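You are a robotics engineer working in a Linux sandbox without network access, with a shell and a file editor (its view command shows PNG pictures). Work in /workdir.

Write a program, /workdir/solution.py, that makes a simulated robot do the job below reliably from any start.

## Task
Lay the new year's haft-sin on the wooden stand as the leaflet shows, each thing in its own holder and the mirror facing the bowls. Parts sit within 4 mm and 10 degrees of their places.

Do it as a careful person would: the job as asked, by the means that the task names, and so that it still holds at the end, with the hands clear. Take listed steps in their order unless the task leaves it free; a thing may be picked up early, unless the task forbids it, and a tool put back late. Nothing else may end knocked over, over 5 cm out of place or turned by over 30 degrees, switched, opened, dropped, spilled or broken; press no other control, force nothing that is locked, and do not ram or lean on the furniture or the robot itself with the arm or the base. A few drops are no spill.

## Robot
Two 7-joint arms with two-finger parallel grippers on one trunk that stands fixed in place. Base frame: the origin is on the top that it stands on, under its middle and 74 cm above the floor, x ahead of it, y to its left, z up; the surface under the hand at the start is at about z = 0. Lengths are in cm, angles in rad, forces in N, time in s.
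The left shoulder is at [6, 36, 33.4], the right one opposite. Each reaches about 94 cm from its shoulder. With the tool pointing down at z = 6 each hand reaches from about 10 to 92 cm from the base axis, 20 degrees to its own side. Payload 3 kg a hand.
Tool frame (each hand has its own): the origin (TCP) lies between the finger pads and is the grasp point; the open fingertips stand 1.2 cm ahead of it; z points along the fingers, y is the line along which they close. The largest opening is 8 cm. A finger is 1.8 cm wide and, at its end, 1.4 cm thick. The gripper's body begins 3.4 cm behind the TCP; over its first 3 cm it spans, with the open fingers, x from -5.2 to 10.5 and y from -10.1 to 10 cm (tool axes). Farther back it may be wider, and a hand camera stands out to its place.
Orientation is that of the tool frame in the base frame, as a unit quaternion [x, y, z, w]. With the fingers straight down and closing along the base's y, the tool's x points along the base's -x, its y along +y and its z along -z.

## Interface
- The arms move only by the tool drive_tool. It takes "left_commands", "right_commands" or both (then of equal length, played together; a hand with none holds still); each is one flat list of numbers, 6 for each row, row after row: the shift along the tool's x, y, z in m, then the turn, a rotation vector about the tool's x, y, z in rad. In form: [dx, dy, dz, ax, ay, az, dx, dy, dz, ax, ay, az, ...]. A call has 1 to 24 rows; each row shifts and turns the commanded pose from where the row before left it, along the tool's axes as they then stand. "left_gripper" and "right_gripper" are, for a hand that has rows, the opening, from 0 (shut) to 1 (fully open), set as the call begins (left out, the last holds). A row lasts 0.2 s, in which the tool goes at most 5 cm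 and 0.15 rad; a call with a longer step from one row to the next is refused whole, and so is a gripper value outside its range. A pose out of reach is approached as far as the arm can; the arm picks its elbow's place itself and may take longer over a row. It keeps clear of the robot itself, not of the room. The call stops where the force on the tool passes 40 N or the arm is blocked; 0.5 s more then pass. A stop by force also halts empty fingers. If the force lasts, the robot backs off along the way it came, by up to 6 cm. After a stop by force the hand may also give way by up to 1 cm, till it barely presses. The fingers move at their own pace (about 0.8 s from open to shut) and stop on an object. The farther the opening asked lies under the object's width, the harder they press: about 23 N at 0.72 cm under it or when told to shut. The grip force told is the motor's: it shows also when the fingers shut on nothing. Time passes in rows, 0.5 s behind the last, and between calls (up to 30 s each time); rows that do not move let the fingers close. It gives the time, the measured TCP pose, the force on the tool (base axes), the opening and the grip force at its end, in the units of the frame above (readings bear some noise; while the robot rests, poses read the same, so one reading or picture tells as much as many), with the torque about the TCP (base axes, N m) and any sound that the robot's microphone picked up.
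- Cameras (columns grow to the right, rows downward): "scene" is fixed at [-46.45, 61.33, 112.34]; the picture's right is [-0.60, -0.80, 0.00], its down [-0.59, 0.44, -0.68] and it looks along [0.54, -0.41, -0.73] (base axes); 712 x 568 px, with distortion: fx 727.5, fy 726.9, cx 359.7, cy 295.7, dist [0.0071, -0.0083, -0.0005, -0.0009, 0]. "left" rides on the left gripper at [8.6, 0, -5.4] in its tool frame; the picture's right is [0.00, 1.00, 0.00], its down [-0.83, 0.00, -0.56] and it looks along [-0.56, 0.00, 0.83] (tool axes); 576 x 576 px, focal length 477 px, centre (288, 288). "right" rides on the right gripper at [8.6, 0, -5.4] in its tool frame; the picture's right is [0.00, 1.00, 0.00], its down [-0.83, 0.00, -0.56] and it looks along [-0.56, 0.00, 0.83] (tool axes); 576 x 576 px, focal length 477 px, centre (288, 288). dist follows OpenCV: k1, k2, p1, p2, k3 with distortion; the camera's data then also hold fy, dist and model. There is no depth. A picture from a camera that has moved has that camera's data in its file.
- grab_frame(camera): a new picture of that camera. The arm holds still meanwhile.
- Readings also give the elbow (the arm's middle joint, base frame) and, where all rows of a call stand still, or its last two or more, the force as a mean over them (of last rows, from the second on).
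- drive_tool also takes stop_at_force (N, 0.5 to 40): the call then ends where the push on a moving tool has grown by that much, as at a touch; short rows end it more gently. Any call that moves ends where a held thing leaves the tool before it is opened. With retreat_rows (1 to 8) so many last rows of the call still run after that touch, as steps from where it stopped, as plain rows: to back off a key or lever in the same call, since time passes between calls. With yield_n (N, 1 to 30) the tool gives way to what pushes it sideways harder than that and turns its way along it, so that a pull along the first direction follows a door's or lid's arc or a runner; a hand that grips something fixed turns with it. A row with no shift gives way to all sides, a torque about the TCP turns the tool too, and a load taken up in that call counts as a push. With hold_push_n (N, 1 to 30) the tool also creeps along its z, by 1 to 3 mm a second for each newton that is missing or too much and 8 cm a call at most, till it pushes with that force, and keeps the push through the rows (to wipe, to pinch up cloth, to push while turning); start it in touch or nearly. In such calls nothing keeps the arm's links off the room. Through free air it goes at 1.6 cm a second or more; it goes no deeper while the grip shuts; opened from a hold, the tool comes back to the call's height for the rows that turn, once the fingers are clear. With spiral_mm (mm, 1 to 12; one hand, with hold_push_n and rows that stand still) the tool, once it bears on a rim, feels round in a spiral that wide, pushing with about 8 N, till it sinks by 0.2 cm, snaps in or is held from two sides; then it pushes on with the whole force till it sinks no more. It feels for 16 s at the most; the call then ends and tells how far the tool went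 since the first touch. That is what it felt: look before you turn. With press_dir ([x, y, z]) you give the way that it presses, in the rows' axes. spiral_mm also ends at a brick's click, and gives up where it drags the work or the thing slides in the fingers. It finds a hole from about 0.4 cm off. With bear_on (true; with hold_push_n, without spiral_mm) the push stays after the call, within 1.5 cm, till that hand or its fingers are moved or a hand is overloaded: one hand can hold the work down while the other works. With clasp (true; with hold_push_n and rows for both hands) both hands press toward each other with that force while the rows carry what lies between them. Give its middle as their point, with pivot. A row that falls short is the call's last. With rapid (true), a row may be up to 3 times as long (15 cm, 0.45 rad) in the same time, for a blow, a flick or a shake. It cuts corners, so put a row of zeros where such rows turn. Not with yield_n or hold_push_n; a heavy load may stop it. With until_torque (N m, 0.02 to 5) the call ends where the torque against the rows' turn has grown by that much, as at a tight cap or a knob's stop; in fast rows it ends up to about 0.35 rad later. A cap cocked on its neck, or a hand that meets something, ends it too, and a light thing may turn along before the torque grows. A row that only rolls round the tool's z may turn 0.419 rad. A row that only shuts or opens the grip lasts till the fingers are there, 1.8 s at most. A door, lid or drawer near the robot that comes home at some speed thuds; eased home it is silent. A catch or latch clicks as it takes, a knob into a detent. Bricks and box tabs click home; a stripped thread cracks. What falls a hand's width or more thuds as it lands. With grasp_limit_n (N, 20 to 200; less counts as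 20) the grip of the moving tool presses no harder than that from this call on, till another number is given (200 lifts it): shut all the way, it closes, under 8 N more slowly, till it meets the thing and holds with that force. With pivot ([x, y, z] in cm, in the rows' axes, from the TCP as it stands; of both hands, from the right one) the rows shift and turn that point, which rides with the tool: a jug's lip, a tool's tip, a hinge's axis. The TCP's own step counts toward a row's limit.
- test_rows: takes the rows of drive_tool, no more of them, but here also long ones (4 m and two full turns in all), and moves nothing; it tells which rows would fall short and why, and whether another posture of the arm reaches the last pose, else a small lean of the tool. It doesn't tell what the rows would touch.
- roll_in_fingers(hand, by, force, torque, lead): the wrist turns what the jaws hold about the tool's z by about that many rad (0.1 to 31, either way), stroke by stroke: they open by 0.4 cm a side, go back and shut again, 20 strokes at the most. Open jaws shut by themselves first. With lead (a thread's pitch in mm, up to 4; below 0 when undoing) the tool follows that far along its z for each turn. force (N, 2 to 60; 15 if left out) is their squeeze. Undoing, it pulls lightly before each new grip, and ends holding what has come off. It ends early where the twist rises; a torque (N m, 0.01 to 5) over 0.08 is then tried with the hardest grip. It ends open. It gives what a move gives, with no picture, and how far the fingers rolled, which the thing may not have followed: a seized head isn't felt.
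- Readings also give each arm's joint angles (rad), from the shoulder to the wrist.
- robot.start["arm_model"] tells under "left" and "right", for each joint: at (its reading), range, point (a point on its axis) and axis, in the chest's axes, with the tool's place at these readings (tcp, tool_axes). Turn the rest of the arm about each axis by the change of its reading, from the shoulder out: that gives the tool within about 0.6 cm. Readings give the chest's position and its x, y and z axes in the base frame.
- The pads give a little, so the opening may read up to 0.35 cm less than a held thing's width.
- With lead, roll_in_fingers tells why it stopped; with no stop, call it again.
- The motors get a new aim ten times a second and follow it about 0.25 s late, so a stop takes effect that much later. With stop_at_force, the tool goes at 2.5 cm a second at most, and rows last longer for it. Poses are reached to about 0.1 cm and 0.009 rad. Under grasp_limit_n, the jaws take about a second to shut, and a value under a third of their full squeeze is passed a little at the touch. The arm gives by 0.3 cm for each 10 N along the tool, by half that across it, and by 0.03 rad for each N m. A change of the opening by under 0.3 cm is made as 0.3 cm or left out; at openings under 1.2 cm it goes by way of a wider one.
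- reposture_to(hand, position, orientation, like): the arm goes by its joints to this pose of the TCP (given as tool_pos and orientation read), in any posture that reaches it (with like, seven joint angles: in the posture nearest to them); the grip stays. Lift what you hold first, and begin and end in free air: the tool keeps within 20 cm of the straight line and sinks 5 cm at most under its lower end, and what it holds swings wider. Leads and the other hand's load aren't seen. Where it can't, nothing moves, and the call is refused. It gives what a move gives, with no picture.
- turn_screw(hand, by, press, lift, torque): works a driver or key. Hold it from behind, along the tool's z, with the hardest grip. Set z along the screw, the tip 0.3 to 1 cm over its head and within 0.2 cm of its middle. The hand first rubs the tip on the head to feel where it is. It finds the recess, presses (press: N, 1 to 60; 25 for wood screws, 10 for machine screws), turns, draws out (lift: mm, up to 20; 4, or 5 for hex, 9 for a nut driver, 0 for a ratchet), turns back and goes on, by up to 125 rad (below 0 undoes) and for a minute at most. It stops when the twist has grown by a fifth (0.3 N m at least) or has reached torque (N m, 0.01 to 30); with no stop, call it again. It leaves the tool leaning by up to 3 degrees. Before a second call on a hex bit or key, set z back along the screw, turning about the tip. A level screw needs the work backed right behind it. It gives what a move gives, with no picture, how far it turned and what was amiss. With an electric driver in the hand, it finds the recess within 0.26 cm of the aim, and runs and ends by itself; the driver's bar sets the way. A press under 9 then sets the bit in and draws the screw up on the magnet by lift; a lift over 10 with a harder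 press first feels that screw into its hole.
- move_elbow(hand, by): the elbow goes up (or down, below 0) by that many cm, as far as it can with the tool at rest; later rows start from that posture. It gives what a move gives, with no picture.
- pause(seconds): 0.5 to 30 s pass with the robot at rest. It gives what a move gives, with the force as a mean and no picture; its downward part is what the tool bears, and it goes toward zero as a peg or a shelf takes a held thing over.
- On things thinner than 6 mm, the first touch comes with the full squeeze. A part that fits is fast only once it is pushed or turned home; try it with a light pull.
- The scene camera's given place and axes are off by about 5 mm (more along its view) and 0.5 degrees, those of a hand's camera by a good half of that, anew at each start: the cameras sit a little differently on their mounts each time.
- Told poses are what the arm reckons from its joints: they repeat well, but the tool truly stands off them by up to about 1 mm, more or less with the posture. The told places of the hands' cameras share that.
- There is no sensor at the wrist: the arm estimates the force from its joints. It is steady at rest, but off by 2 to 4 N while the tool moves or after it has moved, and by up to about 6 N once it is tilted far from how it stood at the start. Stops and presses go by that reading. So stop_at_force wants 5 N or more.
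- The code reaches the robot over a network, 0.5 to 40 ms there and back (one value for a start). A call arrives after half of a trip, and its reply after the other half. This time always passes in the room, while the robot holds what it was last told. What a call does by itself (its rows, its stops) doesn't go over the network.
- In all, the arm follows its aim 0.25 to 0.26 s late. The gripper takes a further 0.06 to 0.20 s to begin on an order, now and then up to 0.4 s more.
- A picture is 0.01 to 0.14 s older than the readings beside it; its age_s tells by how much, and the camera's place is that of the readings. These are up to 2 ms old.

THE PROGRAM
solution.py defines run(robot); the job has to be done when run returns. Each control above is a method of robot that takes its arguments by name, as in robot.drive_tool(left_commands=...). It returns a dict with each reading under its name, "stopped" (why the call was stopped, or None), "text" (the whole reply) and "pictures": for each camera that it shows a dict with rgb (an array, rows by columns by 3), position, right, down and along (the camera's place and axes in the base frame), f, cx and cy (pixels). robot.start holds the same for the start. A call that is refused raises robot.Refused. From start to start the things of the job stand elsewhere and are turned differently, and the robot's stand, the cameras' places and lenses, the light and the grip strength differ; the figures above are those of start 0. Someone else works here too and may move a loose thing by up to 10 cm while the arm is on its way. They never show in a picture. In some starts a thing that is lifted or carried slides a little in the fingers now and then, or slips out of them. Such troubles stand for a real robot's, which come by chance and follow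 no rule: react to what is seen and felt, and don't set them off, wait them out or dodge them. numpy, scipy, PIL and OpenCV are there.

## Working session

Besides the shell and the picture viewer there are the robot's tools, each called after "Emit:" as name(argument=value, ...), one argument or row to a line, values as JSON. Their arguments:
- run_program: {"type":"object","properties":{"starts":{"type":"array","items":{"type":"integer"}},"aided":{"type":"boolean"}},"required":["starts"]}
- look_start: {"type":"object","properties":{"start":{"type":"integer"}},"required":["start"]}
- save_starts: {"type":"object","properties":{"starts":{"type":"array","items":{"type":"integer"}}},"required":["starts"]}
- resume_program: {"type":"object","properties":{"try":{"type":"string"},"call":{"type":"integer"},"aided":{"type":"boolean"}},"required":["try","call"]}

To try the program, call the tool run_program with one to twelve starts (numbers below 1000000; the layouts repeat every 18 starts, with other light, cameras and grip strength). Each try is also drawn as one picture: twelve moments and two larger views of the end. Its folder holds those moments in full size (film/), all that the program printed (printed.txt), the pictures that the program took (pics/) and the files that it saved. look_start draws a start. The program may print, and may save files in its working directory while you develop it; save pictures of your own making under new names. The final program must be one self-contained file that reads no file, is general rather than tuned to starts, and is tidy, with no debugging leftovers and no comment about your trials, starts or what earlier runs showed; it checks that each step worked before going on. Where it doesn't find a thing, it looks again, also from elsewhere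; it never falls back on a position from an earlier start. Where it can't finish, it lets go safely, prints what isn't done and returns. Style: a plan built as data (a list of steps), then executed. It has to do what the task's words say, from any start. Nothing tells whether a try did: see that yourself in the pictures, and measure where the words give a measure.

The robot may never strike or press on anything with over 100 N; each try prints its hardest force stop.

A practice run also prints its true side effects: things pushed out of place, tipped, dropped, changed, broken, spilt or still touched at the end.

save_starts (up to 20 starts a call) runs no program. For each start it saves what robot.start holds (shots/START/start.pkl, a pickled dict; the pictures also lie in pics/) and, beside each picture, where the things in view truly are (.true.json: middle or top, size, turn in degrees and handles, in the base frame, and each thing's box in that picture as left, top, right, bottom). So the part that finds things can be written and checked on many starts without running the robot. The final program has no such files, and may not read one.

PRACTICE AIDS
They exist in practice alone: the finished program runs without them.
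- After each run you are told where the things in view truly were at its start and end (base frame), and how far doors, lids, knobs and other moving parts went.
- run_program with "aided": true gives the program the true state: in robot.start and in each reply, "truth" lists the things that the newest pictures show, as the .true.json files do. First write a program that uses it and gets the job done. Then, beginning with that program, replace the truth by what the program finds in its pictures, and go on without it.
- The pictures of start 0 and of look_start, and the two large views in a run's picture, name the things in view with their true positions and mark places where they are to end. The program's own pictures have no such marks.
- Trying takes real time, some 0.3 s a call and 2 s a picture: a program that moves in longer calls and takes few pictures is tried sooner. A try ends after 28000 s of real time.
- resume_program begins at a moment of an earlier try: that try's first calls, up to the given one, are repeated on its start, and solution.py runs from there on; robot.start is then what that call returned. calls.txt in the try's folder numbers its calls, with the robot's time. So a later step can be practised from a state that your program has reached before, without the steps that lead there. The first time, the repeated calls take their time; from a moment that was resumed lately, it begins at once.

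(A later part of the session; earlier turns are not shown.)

```bash
cd /workdir && ls dev && wc -l dev/p*.py && cat dev/p1_shapes.py
```

```text
__pycache__
a.png
b.png
ba.py
ba1.npy
ba1.py
ba2.py
ba3.py
base.py
build.sh
devlib.py
dump.py
ed.py
fx.pkl
fx_old.pkl
hs.py
kin.py
lay.pkl
leaf.py
m0.png
m1.png
m2.png
mont.py
o1.txt
o2.txt
p1_shapes.py
p2_arm.py
p3_sight.py
p4_find.py
p5_old.txt
p5_route.py
p6_old.txt
p6_older.txt
p6_scene.py
p7_job.py
rect.py
shapefit.py
sheet.py
sm.sh
t1.py
t_back.py
t_c2.py
t_c3.py
t_cal.py
t_cal2.py
t_close.py
t_col.py
t_col2.py
t_comp.py
t_false.py
t_find.py
t_fing.py
t_leaf.py
t_links.py
t_mir.py
t_pad.py
t_park.py
t_plan.py
t_ref.py
t_rim.py
t_shapes.py
t_show.py
t_why.py
tracer.py
vis.py
wrapper.py
  393 dev/p1_shapes.py
  275 dev/p2_arm.py
  235 dev/p3_sight.py
  165 dev/p4_find.py
  240 dev/p5_route.py
  211 dev/p6_scene.py
  239 dev/p7_job.py
 1758 total
"""Lay the haft-sin on its wooden stand, step by step as the leaflet shows.

The hand cameras find everything and are calibrated on the stand's rings. For each thing a
planner picks the arm and the slant of the hand that keep clear of the rest. The thing is
measured again before the grasp, in the fingers over its holder, and after it is let go.

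Lengths are in cm and angles in rad; poses are 4 x 4 matrices in the base frame.
"""
from dataclasses import dataclass, replace
from itertools import islice

import cv2
import numpy as np
from scipy.spatial.transform import Rotation

# ------------------------------------------------------------------------------ the plan

PLAN = [
    {"step": 2, "thing": "mirror", "holder": "slot"},
    {"step": 3, "thing": "candle", "holder": "left socket"},
    {"step": 3, "thing": "candle", "holder": "right socket"},
    {"step": 4, "thing": "wheatgrass", "holder": "back middle ring"},
    {"step": 5, "thing": "apple", "holder": "back right ring"},
    {"step": 5, "thing": "garlic", "holder": "back left ring"},
    {"step": 6, "thing": "yellow egg", "holder": "right cup"},
    {"step": 6, "thing": "blue egg", "holder": "left cup"},
    {"step": 7, "thing": "samanu", "holder": "second front ring"},
    {"step": 7, "thing": "sumac", "holder": "first front ring"},
    {"step": 8, "thing": "vinegar", "holder": "fifth front ring"},
    {"step": 8, "thing": "oleaster", "holder": "fourth front ring"},
    {"step": 8, "thing": "coins", "holder": "third front ring"},
]

# ------------------------------------------------------------------------------ geometry

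UP = np.array([0.0, 0.0, 1.0])
DEG = np.pi / 180


def pose(place=(0, 0, 0), turn=(0, 0, 0)):
    """The pose with this origin, turned by a rotation vector."""
    out = np.eye(4)
    out[:3, :3] = cv2.Rodrigues(np.array(turn, float))[0]
    out[:3, 3] = place
    return out


def moved(frame, points):
    """Points of one frame, or of a stack of frames, in the frame above."""
    return points @ np.swapaxes(frame[..., :3, :3], -1, -2) + frame[..., None, :3, 3]


def shifted(frame, by):
    out = frame.copy()
    out[..., :3, 3] += by
    return out


def heading(frame):
    return np.arctan2(frame[1, 0], frame[0, 0])


def tilt(frame):
    return np.arccos(np.clip(frame[2, 2], -1, 1))


def lies(frame):
    return tilt(frame) > 25 * DEG


def wrapped(angle):
    return (angle + np.pi) % (2 * np.pi) - np.pi


def turn_between(a, b):
    """The rotation vector, in the axes of pose a, that takes it to pose b."""
    return Rotation.from_matrix(a[:3, :3].T @ b[:3, :3]).as_rotvec()


def turn_onto(a, b):
    """The least rotation vector that takes direction a to direction b."""
    axis = np.cross(a, b)
    return axis * np.arctan2(np.linalg.norm(axis), a @ b) / max(np.linalg.norm(axis), 1e-9)


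def tool_pose(stance):
    """Tool poses with level jaws for stances (x, y, z, yaw, lean).

    At no lean the fingers point down; a lean over zero lowers the camera's side.
    """
    stance = np.asarray(stance, float)
    cy, sy = np.cos(stance[..., 3]), np.sin(stance[..., 3])
    cl, sl = np.cos(stance[..., 4]), np.sin(stance[..., 4])
    out = np.zeros(stance.shape[:-1] + (4, 4))
    out[..., :3, 0] = np.stack([-cl * cy, -cl * sy, -sl], -1)
    out[..., :3, 1] = np.stack([-sy, cy, 0 * cy], -1)
    out[..., :3, 2] = np.stack([sl * cy, sl * sy, -cl], -1)
    out[..., :3, 3] = stance[..., :3]
    out[..., 3, 3] = 1
    return out


def grid(xs, ys, zs):
    return np.stack(np.meshgrid(xs, ys, zs, indexing="ij"), -1).reshape(-1, 3).astype(float)


def circle(radius, z, centre=(0, 0), count=48):
    angle = np.linspace(0, 2 * np.pi, count, endpoint=False)
    return np.c_[centre[0] + radius * np.cos(angle), centre[1] + radius * np.sin(angle),
                 np.full(count, z)]


def lathe(profile, count=48):
    """Points on a turned shape, from its (radius, height) profile."""
    return np.vstack([circle(radius, z, count=count) for radius, z in profile])


@dataclass
class Solid:
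    """A box or a cylinder about its z axis, given by half sizes, grown by a rounding."""
    frame: np.ndarray
    half: tuple
    round: bool = False
    grown: float = 0.0

    @property
    def span(self):
        """The half sizes of the box round it."""
        return np.array((self.half[0], *self.half) if self.round else self.half)

    def at(self, frame):
        return replace(self, frame=frame @ self.frame)

    def distance(self, points):
        local = np.abs((points - self.frame[:3, 3]) @ self.frame[:3, :3])
        if self.round:
            local = np.stack([np.hypot(local[..., 0], local[..., 1]), local[..., 2]], -1)
        out = local - self.half
        outside = np.sqrt(np.square(np.maximum(out, 0)).sum(-1))
        return outside + np.minimum(out.max(-1), 0) - self.grown

    def filling(self):
        """Points about 2 cm apart that fill it."""
        points = grid(*[np.linspace(-size, size, int(size) + 2) for size in self.span])
        if self.round:
            points[:, :2] /= np.maximum(1, np.hypot(points[:, :1], points[:, 1:2]) / self.half[0])
        return moved(self.frame, points)


def box(x, y, z):
    spans = np.array([x, y, z], float)
    return Solid(pose(spans.mean(1)), tuple(np.ptp(spans, axis=1) / 2))


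def post(radius, z, centre=(0, 0)):
    return Solid(pose((*centre, np.mean(z))), (radius, (z[1] - z[0]) / 2), round=True)


def ball(centre, radius):
    return Solid(pose(centre), (0, 0, 0), grown=radius)


def clearance(points, solids, radii=0.0, enough=6.0):
    """The least distance from the solids for each set of points (..., n, 3)."""
    least = np.full(points.shape[:-2], enough)
    low, high = points.reshape(-1, 3).min(0, initial=1e3), points.reshape(-1, 3).max(0, initial=-1e3)
    middle, reach = (low + high) / 2, np.linalg.norm(high - low) / 2 + np.max(radii) + enough
    for solid in solids:
        if solid.distance(middle) < reach:
            least = np.minimum(least, (solid.distance(points) - radii).min(-1))
    return least


# ------------------------------------------------------------------------------ the things

@dataclass
class Holder:
    """A holder in the stand's frame: x towards the mirror's edge, y to the left."""
    x: float
    y: float
    top: float
    outer: float = 1.96
    inner: float = 1.68


STAND_TOP = 1.8
HOLDERS = {
    "slot": Holder(8.0, 0.0, 3.6, outer=0, inner=0),
    "left socket": Holder(7.6, 11.5, 4.2, 1.36, 1.0),
    "right socket": Holder(7.6, -11.5, 4.2, 1.36, 1.0),
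    "left cup": Holder(1.8, 16.5, 3.2, 2.36, 1.92),
    "back left ring": Holder(1.3, 8.5, 2.6),
    "back middle ring": Holder(1.0, 0.0, 2.6),
    "back right ring": Holder(1.3, -8.5, 2.8, 2.96, 2.53),
    "right cup": Holder(1.8, -16.5, 3.2, 2.36, 1.92),
    "first front ring": Holder(-5.7, 16.0, 2.6),
    "second front ring": Holder(-6.4, 8.0, 2.6),
    "third front ring": Holder(-6.8, 0.0, 2.6),
    "fourth front ring": Holder(-6.4, -8.0, 2.6),
    "fifth front ring": Holder(-5.7, -16.0, 2.6),
}


def holder_outlines(holder):
    if holder.outer:
        return [circle(r, holder.top, (holder.x, holder.y)) for r in (holder.outer, holder.inner)]
    return [grid([holder.x - a, holder.x + a], [-b, b], [holder.top])
            for a, b in ((1.15, 3.83), (0.45, 3.03))]


def holder_solid(holder):
    if holder.outer:
        return post(holder.outer, (0, holder.top), (holder.x, holder.y))
    return box((holder.x - 1.2, holder.x + 1.2), (-3.9, 3.9), (0, holder.top))


COLOURS = {                        # hue and its leeway (degrees), saturation, brightness (logs)
    "wine": (-16, 10, (0.45, 0.98), (-2.0, -0.2)),
    "red": (-3, 7, (0.7, 1.5), (-2.0, 0.0)),
    "scarlet": (22, 15, (0.45, 1.1), (-1.6, 0.2)),
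    "rust": (37, 16, (0.42, 1.2), (-2.2, 0.0)),
    "brown": (20, 30, (0.1, 0.5), (-2.4, -0.5)),
    "plum": (0, 22, (0.1, 0.35), (-2.0, -0.5)),
    "wood": (45, 18, (0.17, 0.62), (-1.9, 0.2)),
    "brass": (66, 16, (0.45, 1.1), (-1.8, 0.6)),
    "gold": (80, 13, (0.55, 1.6), (-1.6, 0.6)),
    "straw": (88, 14, (0.17, 0.52), (-0.7, 0.6)),
    "green": (123, 17, (0.4, 1.2), (-2.6, -0.4)),
    "dark": (0, 180, (0.0, 1.5), (-3.5, -0.55)),
    "ivory": (0, 180, (0.0, 0.14), (-0.45, 1.0)),
    "blue": (-117, 14, (0.3, 1.1), (-1.6, 0.2)),
    "pale": (0, 180, (0.0, 0.14), (-0.75, 1.0)),
}


@dataclass
class Kind:
    """What is known of a kind of thing, in its own frame with the origin under its foot."""
    outlines: list                 # convex point sets whose outlines show as edges
    solids: list                   # what the hand has to keep clear of
    marks: dict                    # for each colour, points that show it
    rough: tuple = (0.0, 1.0)      # how much the brightness may change from mark to mark
    vivid: float = 2.2             # how much more a change of hue counts as an edge than a shadow
    crisp: float = 0.7             # the share of its outline that a good picture shows as an edge
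    heap: list = ()                # convex point sets that hide some of the outlines
    tenon: list = ()               # an outline that shows only while it is lifted
    bands: list = ()               # edges that are painted round it
    falls: tuple = ()              # the tilts, in degrees, at which it may lie after a fall
    grip: float = 0.0              # height at which the jaws take it; 0 if it isn't to be moved
    width: float = 0.0             # its width there
    short: float = 0.0             # how far the TCP stays behind that point
    slide: tuple = (0.3, 0.05, 0.2, 0, 0, 0)     # how far it may come to sit off in the jaws
    leeway: tuple = (0.15, 0.15)   # how far it may be off and still go into its holder
    leans: tuple = (0, -12, -24, -36, -48, 24)     # leans of the hand worth trying, in degrees
    round: bool = True             # whether it is the same from all sides
    watched: bool = False          # whether it takes the other hand's camera to see how it is held
    count: int = 1
    floor: float = 0.0             # the height of its top, if other things may stand on it

    def __post_init__(self):
        self.hull = np.vstack([*self.outlines, *self.heap, *self.tenon])
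        self.middle = self.hull[:, 2].max() / 2 * UP
        self.stout = self.width > 4


def at_rest(kind, fall):
    """The frame of a thing that lies at this tilt, towards x, with its middle over the origin."""
    frame = pose(turn=(0, fall, 0)) @ pose(-kind.middle)
    return shifted(frame, -moved(frame, kind.hull)[:, 2].min() * UP)


BOWL = [(1.7, 1.0), (2.33, 1.5), (2.7, 2.1), (2.78, 2.8), (2.8, 3.55)]
EGG = [(0.91, 0.0), (1.33, 0.3), (1.75, 0.8), (1.93, 1.2), (2.07, 1.6), (2.14, 2.0), (2.15, 2.4),
       (2.12, 2.8), (2.05, 3.2), (1.96, 3.6), (1.82, 4.0), (1.64, 4.35), (1.41, 4.7), (1.12, 5.0),
       (0.77, 5.25), (0.27, 5.42)]
EGG_BANDS = [(1.91, 1.15), (1.99, 1.37), (1.86, 3.88), (1.74, 4.15)]
APPLE = [(1.0, 0.0), (1.7, 0.3), (2.14, 0.8), (2.39, 1.2), (2.59, 1.6), (2.77, 2.1), (2.87, 2.6),
         (2.86, 3.05), (2.76, 3.5), (2.59, 3.9), (2.35, 4.3), (2.07, 4.62), (1.72, 4.9), (0.94, 5.15)]
CANDLE = [(0.82, 0.08), (0.885, 0.15), (0.885, 8.56), (0.27, 11.15)]
MIRROR = np.array([(x * face, y * side, z) for face in (1, -1) for side in (1, -1) for x, y, z in (
    (0.33, 5.14, 2.34), (0.33, 5.14, 11.31), (0.33, 3.99, 13.56), (0.33, 0.0, 16.6),
    (0.38, 5.08, 2.4), (0.38, 5.08, 11.29), (0.38, 3.95, 13.52), (0.38, 0.0, 16.53))])
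MIRROR_FRAME = np.array([(0, side * y, z) for side in (1, -1) for y, z in (
    (4.9, 4), (4.9, 6), (4.9, 8), (4.9, 10), (4.6, 12), (3.7, 13.3), (2.4, 14.3), (1.2, 15.2))])
LEAFLET_FACE = pose(turn=(0, 28 * DEG, 0))


def disc(radius, z):
    return np.vstack([circle(radius * part, z, count=count)
                      for part, count in ((0.3, 6), (0.65, 12), (1.0, 18))])


def printed(ys, zs):
    return moved(LEAFLET_FACE, grid([0], ys, zs))


def bowl(marks, heap, **more):
    return Kind([lathe(BOWL), circle(2.8, 3.54), circle(2.6, 3.56)],
                [post(2.8, (0, 3.6)), post(heap[0][0], (0, heap[-1][1]))], marks,
                heap=[lathe(heap, 12)], **{"grip": 3.4, "width": 5.6, "slide": (0.3, 0.1, 0.2, 0.02, 0.06, 0), **more})


def egg(colour, **more):
    return Kind([lathe(EGG)], [post(2.15, (0, 4.3)), post(1.5, (0, 5.5))], {colour: disc(1.0, 4.5)},
                bands=[circle(*band) for band in EGG_BANDS], falls=(50, 99), grip=2.6, short=0.45,
                width=4.3, slide=(0.3, 0.05, 0.2, 0.03, 0.06, 0), **more)


KINDS = {
    "sumac": bowl({"wine": disc(2.0, 3.7)}, [(1.9, 3.7), (0.5, 4.5)]),
    "samanu": bowl({"brown": disc(2.0, 3.5)}, [(1.9, 3.5), (0.5, 3.9)]),
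    "coins": bowl({"gold": disc(2.0, 3.7)}, [(1.9, 3.6), (1.0, 4.1)], rough=(0.09, 1)),
    "oleaster": bowl({"rust": disc(2.0, 3.8)}, [(2.0, 3.9), (1.0, 4.7)], rough=(0.17, 1)),
    "vinegar": bowl({"straw": disc(2.0, 3.1)}, [(1.5, 3.1), (1.5, 3.2)], rough=(0, 0.1)),
    "garlic": bowl({"ivory": disc(1.5, 4.2), "dark": circle(2.35, 3.5, count=24)},
                   [(1.9, 3.9), (0.3, 5.7)]),
    "wheatgrass": bowl({"green": disc(1.9, 8.0)}, [(2.1, 4.2), (2.4, 8.8)],
                       crisp=0.5, grip=3.2, short=0.5, leans=(-62, -58)),
    "yellow egg": egg("gold", rough=(0, 0.17)),
    "blue egg": egg("blue"),
    "apple": Kind([lathe(APPLE)], [post(2.85, (0, 4.4)), post(2.0, (0, 5.2))],
                  {"scarlet": disc(2.2, 3.2)}, rough=(0, 0.17), grip=2.8, width=5.6),
    "candle": Kind([lathe(CANDLE, 24)], [post(0.9, (0, 9.5)), post(0.5, (0, 11))],
                   {"red": lathe([(0.5, z) for z in (4, 6, 8, 10)], 6)},
                   falls=(90,), grip=8.0, width=1.8, slide=(0.1, 0.05, 0.15, 0.02, 0.05, 0), leeway=(0.1, 0.1), count=2),
    "mirror": Kind([MIRROR],
                   [box((-0.4, 0.4), (-y, y), (0, z)) for y, z in ((5.2, 12.5), (4, 14.7), (2, 16.6))],
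                   {"brass": MIRROR_FRAME + 0.8 * UP}, tenon=[grid([-0.36, 0.36], [-2.93, 2.93], [0.12, 2.34])],
                   grip=14.2, width=0.8, slide=(0.2, 0.05, 0.15, 0.015, 0.02, 0.02), leeway=(0.1, 0.1),
                   round=False, watched=True, leans=(0, -12)),
    "stand": Kind([points for holder in HOLDERS.values() for points in holder_outlines(holder)],
                  [box((-10.2, 10.2), (-20.5, 20.5), (0, STAND_TOP))]
                  + [holder_solid(holder) for holder in HOLDERS.values()],
                  {"wood": grid([-9, -2.5, 4.5, 9], np.linspace(-18, 18, 10), [STAND_TOP]),
                   "pale": np.vstack([grid([-12, 12], np.linspace(-18, 18, 7), [0]),
                                      grid(np.linspace(-8, 8, 5), [-22.5, 22.5], [0])])},
                  vivid=1.0, round=False, floor=STAND_TOP),
    "leaflet": Kind([printed([-21, 21], [0.6, 31]), printed([-20, 20], [10.2, 19]),
                     printed([-16.8, -3.3], [1.7, 8.6])],
                    [box((0.53 * z - 2.3, 20), (-21.5, 21.5), (0, z)) for z in range(3, 28, 3)],
                    {"wood": np.vstack([printed([-17.5, -12.5, -7.5, 3, 7, 13, 17], [12, 21]),
                                        printed([-16, -13, -10, -7, -4], [7.3]),
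                                        printed([-14, -11, -8, -6, 7, 9], [2.5])]),
                     "pale": np.vstack([printed([-18.5, -1.5, 2.5, 18], [2.5, 7.3]),
                                        printed([2, 8, 12, 18], [25.5]), printed([-9, 1, 11], [16])])},
                    vivid=1.0, round=False),
    "rack": Kind([grid([-3.5, 3.5], [-8.5, 8.5], [0, 0.8])], [box((-3.5, 3.5), (-8.5, 8.5), (0, 2.8))],
                 {"wood": grid([-2.8, -0.5, 2.8], np.linspace(-7.8, 7.8, 8), [0.8]),
                  "red": grid([-1.3], [-6.5, 6.5], [5, 7, 9]), "brass": MIRROR_FRAME + (1.8, 0, 0.8)},
                 round=False, floor=0.8),
    "egg rest": Kind([grid([-3, 3], [-7, 7], [0, 0.6])]
                     + [circle(radius, 1.9, (0, y)) for radius in (2.5, 1.95) for y in (-3.8, 3.8)],
                     [box((-3, 3), (-7, 7), (0, 0.6)), *[post(2.5, (0, 1.9), (0, y)) for y in (-3.8, 3.8)]],
                     {"wood": grid([-2.3, 2.3], np.linspace(-6.3, 6.3, 7), [0.6]),
                      "pale": np.vstack([grid([-4.5, 4.5], [-5, 0, 5], [0]),
                                         grid([-1.5, 1.5], [-8.5, 8.5], [0])])},
                     round=False, floor=0.6),
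}

TABLE = box((-200, 200), (-200, 200), (-50, 0))
WALL = [box((77.5, 200), (-200, 200), (-50, 200)),      # the wall behind the table
        box((72, 200), (-200, 200), (42, 200))]         # its window ledge
MAST = [post(2.5, (0, 130)), post(5.5, (0, 7)), box((-10, 7.6), (-3, 3), (0, 12))]


@dataclass(eq=False)
class Thing:
    name: str
    frame: np.ndarray
    quality: float = 0.0           # how well the pictures that placed it bear it out, 0 to 1
    agreed: float = 0.0            # the share of its outline that lay on edges there
    holder: str = None             # the holder that it has been put in

    @property
    def kind(self):
        return KINDS[self.name]

    @property
    def place(self):
        return self.frame[:3, 3]

    @property
    def middle(self):
        return self.place + self.frame[:3, :3] @ self.kind.middle

    def solids(self):
        return [solid.at(self.frame) for solid in self.kind.solids]


class Trouble(Exception):
    """A step did not go as it should."""
```

```bash
cd /workdir && cat dev/p2_arm.py
```

```text
# ------------------------------------------------------------------------------ the arms

CAMERA_AT = np.array([8.6, 0.0, -5.45])
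CAMERA_ALONG = np.array([-0.562, 0.0, 0.827])
HAND_BODY = np.vstack([
    grid([-1.9, 1.9], np.linspace(-10, 10, 15), [-3.5, -5.7, -8, -10.2]),
    grid([0], np.linspace(-10.1, 10.1, 15), [-3.4]), grid([0], [-10.1, 10.1], [-5.7, -8, -10.2]),
    grid([-5.2, -2.8], [-1.6, 0, 1.6], [-4.4, -6.3, -8.2]),
    *[grid([x], [-1.4, 1.4], [z]) for x, z in ((7.6, -6.3), (9.8, -4.8), (11.3, -7.1), (9.1, -8.6))],
    grid([4, 6], [0], [-7.6]), circle(4.4, -11, count=10), circle(4.4, -14.5, count=10),
    grid([-3, 3], [-9, -6, 6, 9], [-11, -14.5])])
HAND_HULL = np.vstack([grid([-1.9, 1.9], np.linspace(-10, 10, 5), [-3.5, -10.2]),
                       grid([-5.2, 11.3], [-1.6, 1.6], [-4.6, -8.4]), grid([0], [-5.4, 5.4], [1.2]),
                       grid([-3, 3], [-9, 9], [-14.5])])
LINK_RADII = np.array([6.5, 6.5, 6.2, 6.2, 6.2, 6.0, 6.0, 6.2, 6.0, 5.2, 3.5, 6.0, 5.5, 4.6, 5.0, 5.0])
FOREARM = slice(7, None)           # the balls of LINK_RADII that could meet the arm's own foot
JOINT_MARGIN = 0.06
ARM_MARGIN = 1.6                   # by which the robot keeps its arms apart
PARKED = np.array([-1.5, 0, 0, 1.9, 0, 1.4, -0.75])    # joints of an idle arm, swung out to its side
RAISED = np.array([-0.45, 0, 2.0, 0, 1.6])             # middle joints that hold the hand high
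OPEN = 8.0
OPEN_PAD = np.array([(-0.875, 0.02, -0.6), (-0.875, 0.02, 0.9), (0.875, 0.02, 0.9), (0.875, 0.96, 0.9),
                     (0.875, 0.96, -0.49), (-0.875, 0.86, -0.6)]) + (0, OPEN / 2, 0)
OPEN_PADS = Kind([OPEN_PAD, OPEN_PAD * (1, -1, 1)], [], {}, vivid=1.0)


def finger_points(gap):
    """Points round both fingers in the tool's frame at this opening."""
    cuts = [grid([-half, half], gap / 2 + np.array([inner, outer]), [z])
            for z, half, inner, outer in ((1.2, 0.9, 0, 1.35), (0.2, 0.9, 0, 1.5), (-0.8, 0.9, 0, 1.7),
                                          (-2.0, 1.05, 0.6, 2.5), (-3.2, 1.05, 0.6, 2.65))]
    one = np.vstack(cuts)
    return np.vstack([one, one * (1, -1, 1)])


def hand_points(gap):
    return np.vstack([HAND_BODY, finger_points(gap)])


class Chain:
    """Kinematics of one arm, for many postures at once."""

    def __init__(self, start, side):
        model = start["arm_model"][side]
        axes, origin = np.array(start["chest axes"]).T, np.array(start["chest position"])
        self.zero, self.limits = np.array(model["at"]), np.array(model["range"])
        self.points = np.array(model["point"]) @ axes.T + origin
        self.axes = np.array(model["axis"]) @ axes.T
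        self.axes /= np.linalg.norm(self.axes, axis=1, keepdims=True)
        self.cross = np.array([np.cross(np.eye(3), axis) for axis in self.axes])
        self.tool = pose(axes @ model["tcp"] + origin,
                         Rotation.from_matrix(axes @ np.array(model["tool_axes"]).T).as_rotvec())
        self.shoulder = self.points[0]
        foot = self.shoulder[:2]
        self.foot = [post(7.5, (0, 14), foot), post(6.2, (0, self.shoulder[2]), foot),
                     box(foot[0] + np.array([-16, 2]), foot[1] + np.array([-9.5, 9.5]), (0, 9))]

    def forward(self, q):
        """The tool's poses, and each joint's point and axis."""
        frame = np.tile(np.eye(4), (len(q), 1, 1))
        points, axes = np.empty((2, len(q), 7, 3))
        for i, (point, axis, cross) in enumerate(zip(self.points, self.axes, self.cross)):
            points[:, i] = frame[:, :3, :3] @ point + frame[:, :3, 3]
            axes[:, i] = frame[:, :3, :3] @ axis
            angle = (q[:, i] - self.zero[i])[:, None, None]
            joint = np.tile(np.eye(4), (len(q), 1, 1))
            joint[:, :3, :3] += np.sin(angle) * cross + (1 - np.cos(angle)) * (cross @ cross)
            joint[:, :3, 3] = point - joint[:, :3, :3] @ point
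            frame = frame @ joint
        return frame @ self.tool, points, axes

    def balls(self, q):
        """The tool's poses and the centres of the balls (LINK_RADII) that cover the links."""
        tool, points, axes = self.forward(q)
        shoulder, upper, elbow, wrist, last = (points[:, i] for i in (1, 2, 3, 5, 6))
        back = axes[:, 4] * np.sign((axes[:, 4] * (elbow - wrist)).sum(1, keepdims=True))
        side, ahead = -axes[:, 5] * np.sign(self.shoulder[1]), tool[:, :3, 2]
        centres = [shoulder + 7 * axes[:, 1], shoulder - 7 * axes[:, 1],
                   *[shoulder + part * (upper - shoulder) for part in (0.35, 0.55, 0.75)],
                   elbow + 5.5 * axes[:, 3], elbow - 5.5 * axes[:, 3],
                   wrist + 30 * back, wrist + 22 * back, wrist + 16 * back + 5 * side,
                   wrist + 9 * back + 9 * side, wrist + 7 * side, wrist,
                   last - 5 * ahead, last - 10.7 * ahead, last - 14.5 * ahead]
        return tool, np.stack(centres, 1)

    def strain(self, q):
        """Grows steeply as joints near their limits, and mildly as the elbow swings out."""
        share = (q - self.limits.mean(1)) / (np.ptp(self.limits, axis=1) / 2)
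        return (share ** 10).sum(-1) + 0.15 * q[..., 2] ** 2

    def step(self, q, target, relax=0.0):
        """One least step of the joints towards the targets; gives it and the miss before it."""
        tool, points, axes = self.forward(q)
        twist = Rotation.from_matrix(target[:, :3, :3] @ np.swapaxes(tool[:, :3, :3], 1, 2))
        miss = np.c_[(target[:, :3, 3] - tool[:, :3, 3]) / 40, twist.as_rotvec()]
        jacobian = np.concatenate([np.cross(axes, tool[:, None, :3, 3] - points) / 40, axes], 2)
        low, high = self.limits[:, 0] + JOINT_MARGIN, self.limits[:, 1] - JOINT_MARGIN
        share = (q - self.limits.mean(1)) / (np.ptp(self.limits, axis=1) / 2)
        wish = -relax * (3 * share ** 9 + 0.3 * q * np.eye(7)[2])
        free = np.ones_like(q)
        for _ in range(2):
            usable = jacobian * free[..., None]
            gram = np.swapaxes(usable, 1, 2) @ usable + 1e-3 * np.eye(6)
            left = miss - (wish[:, None] @ usable)[:, 0]
            change = wish * free + (usable @ np.linalg.solve(gram, left[..., None]))[..., 0]
            free = free * np.where((q + change < low) | (q + change > high), 0.05, 1)
        change /= np.maximum(1, np.abs(change).max(1, keepdims=True) / 0.5)
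        return np.clip(q + change, low, high), 40 * np.linalg.norm(miss, axis=1)

    def postures(self, targets):
        """Easy postures that reach the targets: their target's index, and their joints."""
        toward = targets[:, :2, 3] - self.shoulder[:2]
        swing = np.arctan2(toward[:, 1], toward[:, 0]) * self.axes[0, 2]
        seeds = np.array([(0, 0, 0, 2.2, roll, 1.0, twist)
                          for roll in (0, 1.5, -1.5) for twist in (-2.4, 0.8)])
        q = (seeds + swing[:, None, None] * np.eye(7)[0]).reshape(-1, 7)
        index = np.repeat(np.arange(len(targets)), len(seeds))
        for relax in [0.0] * 6 + [0.25] * 16 + [0.0] * 5:
            q, miss = self.step(q, targets[index], relax)
        kept = []
        for i in np.argsort(self.strain(q)):
            first = index[i] * len(seeds)
            twins = (k for k in kept if first <= k < first + len(seeds))
            if miss[i] < 0.1 and all(np.abs(q[i] - q[k]).max() > 0.8 for k in twins):
                kept.append(i)
        return index[kept], q[kept]

    def follow(self, q, paths):
        """The joints along paths (n, steps, 4, 4) of the tool, and whether they keep to them."""
        along, kept = [], np.ones(len(q), bool)
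        for targets in np.swapaxes(paths, 0, 1):
            before = q
            for _ in range(4):
                q, miss = self.step(q, targets)
            kept &= (miss < 0.3) & (np.abs(q - before).max(1) < 1.0)
            along.append(q)
        return np.stack(along, 1), kept

    def room(self, q, parts, solids, low=()):
        """How far the arm keeps from itself and the robot's other parts, and how far from solids.

        Only the links, not the hand, have to keep clear of what is low.
        """
        tool, centres = self.balls(q.reshape(-1, 7))
        hand = moved(tool, HAND_HULL)
        to_links = np.linalg.norm(hand[:, :, None] - centres[:, None, :5], axis=3) - LINK_RADII[:5]
        own = np.min([to_links.min((1, 2)), clearance(hand, self.foot, ARM_MARGIN),
                      clearance(centres[:, FOREARM], self.foot, LINK_RADII[FOREARM]),
                      clearance(hand, parts), clearance(centres, parts, LINK_RADII)], 0)
        world = np.minimum(clearance(hand, solids), clearance(centres, [*solids, *low], LINK_RADII))
        return own.reshape(q.shape[:-1]), world.reshape(q.shape[:-1])

    def solids(self, q):
        """The whole arm in this posture, as something for the other arm to keep clear of."""
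        tool, centres = self.balls(q[None])
        hand = box((-5.5, 11.5), (-10.2, 10.2), (-15, 1.2)).at(tool[0])
        parts = self.foot + [hand] + [ball(*one) for one in zip(centres[0], LINK_RADII)]
        return [replace(part, grown=part.grown + ARM_MARGIN) for part in parts]


class Arm:
    """One arm of the robot: its readings and its moves."""

    def __init__(self, robot, readings, side):
        self.robot, self.readings, self.side = robot, readings, side
        self.sign = 1 if side == "left" else -1
        self.chain = Chain(robot.start, side)
        self.camera_fix, self.white = np.eye(4), np.full(3, np.log(180), np.float32)
        self.camera_mount = np.linalg.inv(self.tool) @ camera_frame(robot.start["pictures"][side])
        self.stand = None          # the stand's frame as this arm reckons it

    @property
    def tool(self):
        turn = Rotation.from_quat(self.readings[self.side + "_orientation"]).as_rotvec()
        return pose(self.readings[self.side + "_tool_pos"], turn)

    @property
    def joints(self):
        return np.array(self.readings[self.side + "_joint angles"])

    @property
    def gap(self):
        return self.readings[self.side + "_finger_gap"]

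    def call(self, control, **arguments):
        try:
            reply = getattr(self.robot, control)(**arguments)
        except self.robot.Refused as refusal:
            raise Trouble(f"the {self.side} arm refused a move: {refusal}") from None
        self.readings.update(reply)
        return reply

    def rows(self, path, stride, swing):
        """Rows that take the tool through the poses, each no longer than stride and swing."""
        rows, at = [], self.tool
        for target, longest in zip(path, np.broadcast_to(stride, len(path))):
            shift, turn = target[:3, 3] - at[:3, 3], turn_between(at, target)
            count = int(max(np.linalg.norm(shift) / longest, np.linalg.norm(turn) / swing)) + 1
            for _ in range(count):
                rows.append([*(shift / count @ at[:3, :3] / 100), *(turn / count)])
                at = shifted(at @ pose(turn=turn / count), shift / count)
        return np.array(rows)

    def drive(self, path, stride=4.0, swing=0.13, gap=None, **options):
        """Move the tool through the poses; gives the reason if the robot stopped on the way."""
        rows = self.rows(path, stride, swing)
        if gap is not None:
            options[self.side + "_gripper"] = min(gap / 8, 1.0)
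        for part in np.array_split(rows, -(-len(rows) // 24)):
            reply = self.call("drive_tool", **{self.side + "_commands": part.ravel().tolist()}, **options)
            if reply["stopped"]:
                return reply["stopped"]
        return None

    def move(self, path, **options):
        """Move through free air; anything but arriving is trouble."""
        stopped = self.drive(path, **options)
        miss = np.linalg.norm(path[-1][:3, 3] - self.tool[:3, 3])
        if stopped or miss > 0.6:
            raise Trouble(f"the {self.side} hand did not arrive: {stopped or f'{miss:.1f} cm short'}")

    def can_follow(self, path):
        """Ask the robot whether its own joints would keep to the path."""
        rows = self.rows(path, stride=100, swing=2).ravel().tolist()
        try:
            return "fall short" not in self.robot.test_rows(**{self.side + "_commands": rows})["text"]
        except self.robot.Refused:
            return False

    def set_gap(self, gap):
        self.call("drive_tool", **{self.side + "_commands": [0.0] * 6,
                                   self.side + "_gripper": float(np.clip(gap / 8, 0, 1))})

    def swing(self, postures):
        """Go by the joints through the postures, in legs that are nearly straight; tells whether it did."""
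        postures = np.vstack([self.joints, postures])
        tools = self.chain.forward(postures)[0]

        def straight(first, last):
            return all(np.abs(values[first:last + 1] - np.linspace(values[first], values[last], last - first + 1)
                              ).max() < most for values, most in ((tools[:, :3, 3], 9.0), (postures, 0.1)))

        at = 0
        while at < len(postures) - 1:
            at = max(last for last in range(at + 1, len(postures)) if straight(at, last))
            turn = Rotation.from_matrix(tools[at, :3, :3]).as_quat()
            try:
                if self.call("reposture_to", hand=self.side, position=tools[at, :3, 3].tolist(),
                             orientation=turn.tolist(), like=postures[at].tolist())["stopped"]:
                    return False
            except Trouble:
                return False
        return True


def joint_ways(start, end):
    """Postures along the straight way between two, and along ways by a raised arm."""
    first, half, last = (np.r_[q[0], RAISED, q[6]] for q in (start, (start + end) / 2, end))
    return [np.vstack([np.linspace(a, b, int(np.abs(a - b).max() / 0.08) + 2)[1:]
                       for a, b in zip([start, *stops], [*stops, end])])
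            for stops in ([], [half], [first], [last], [first, last])]


def camera_frame(picture):
    out = pose(picture["position"])
    out[:3, :3] = np.array([picture["right"], picture["down"], picture["along"]]).T
    return out


def viewpoint(target, distance, yaw, lean):
    """The tool pose at which its camera looks at the target from this far."""
    tool = tool_pose([0, 0, 0, yaw, lean])
    return shifted(tool, np.array(target) - tool[:3, :3] @ (CAMERA_AT + distance * CAMERA_ALONG))
```

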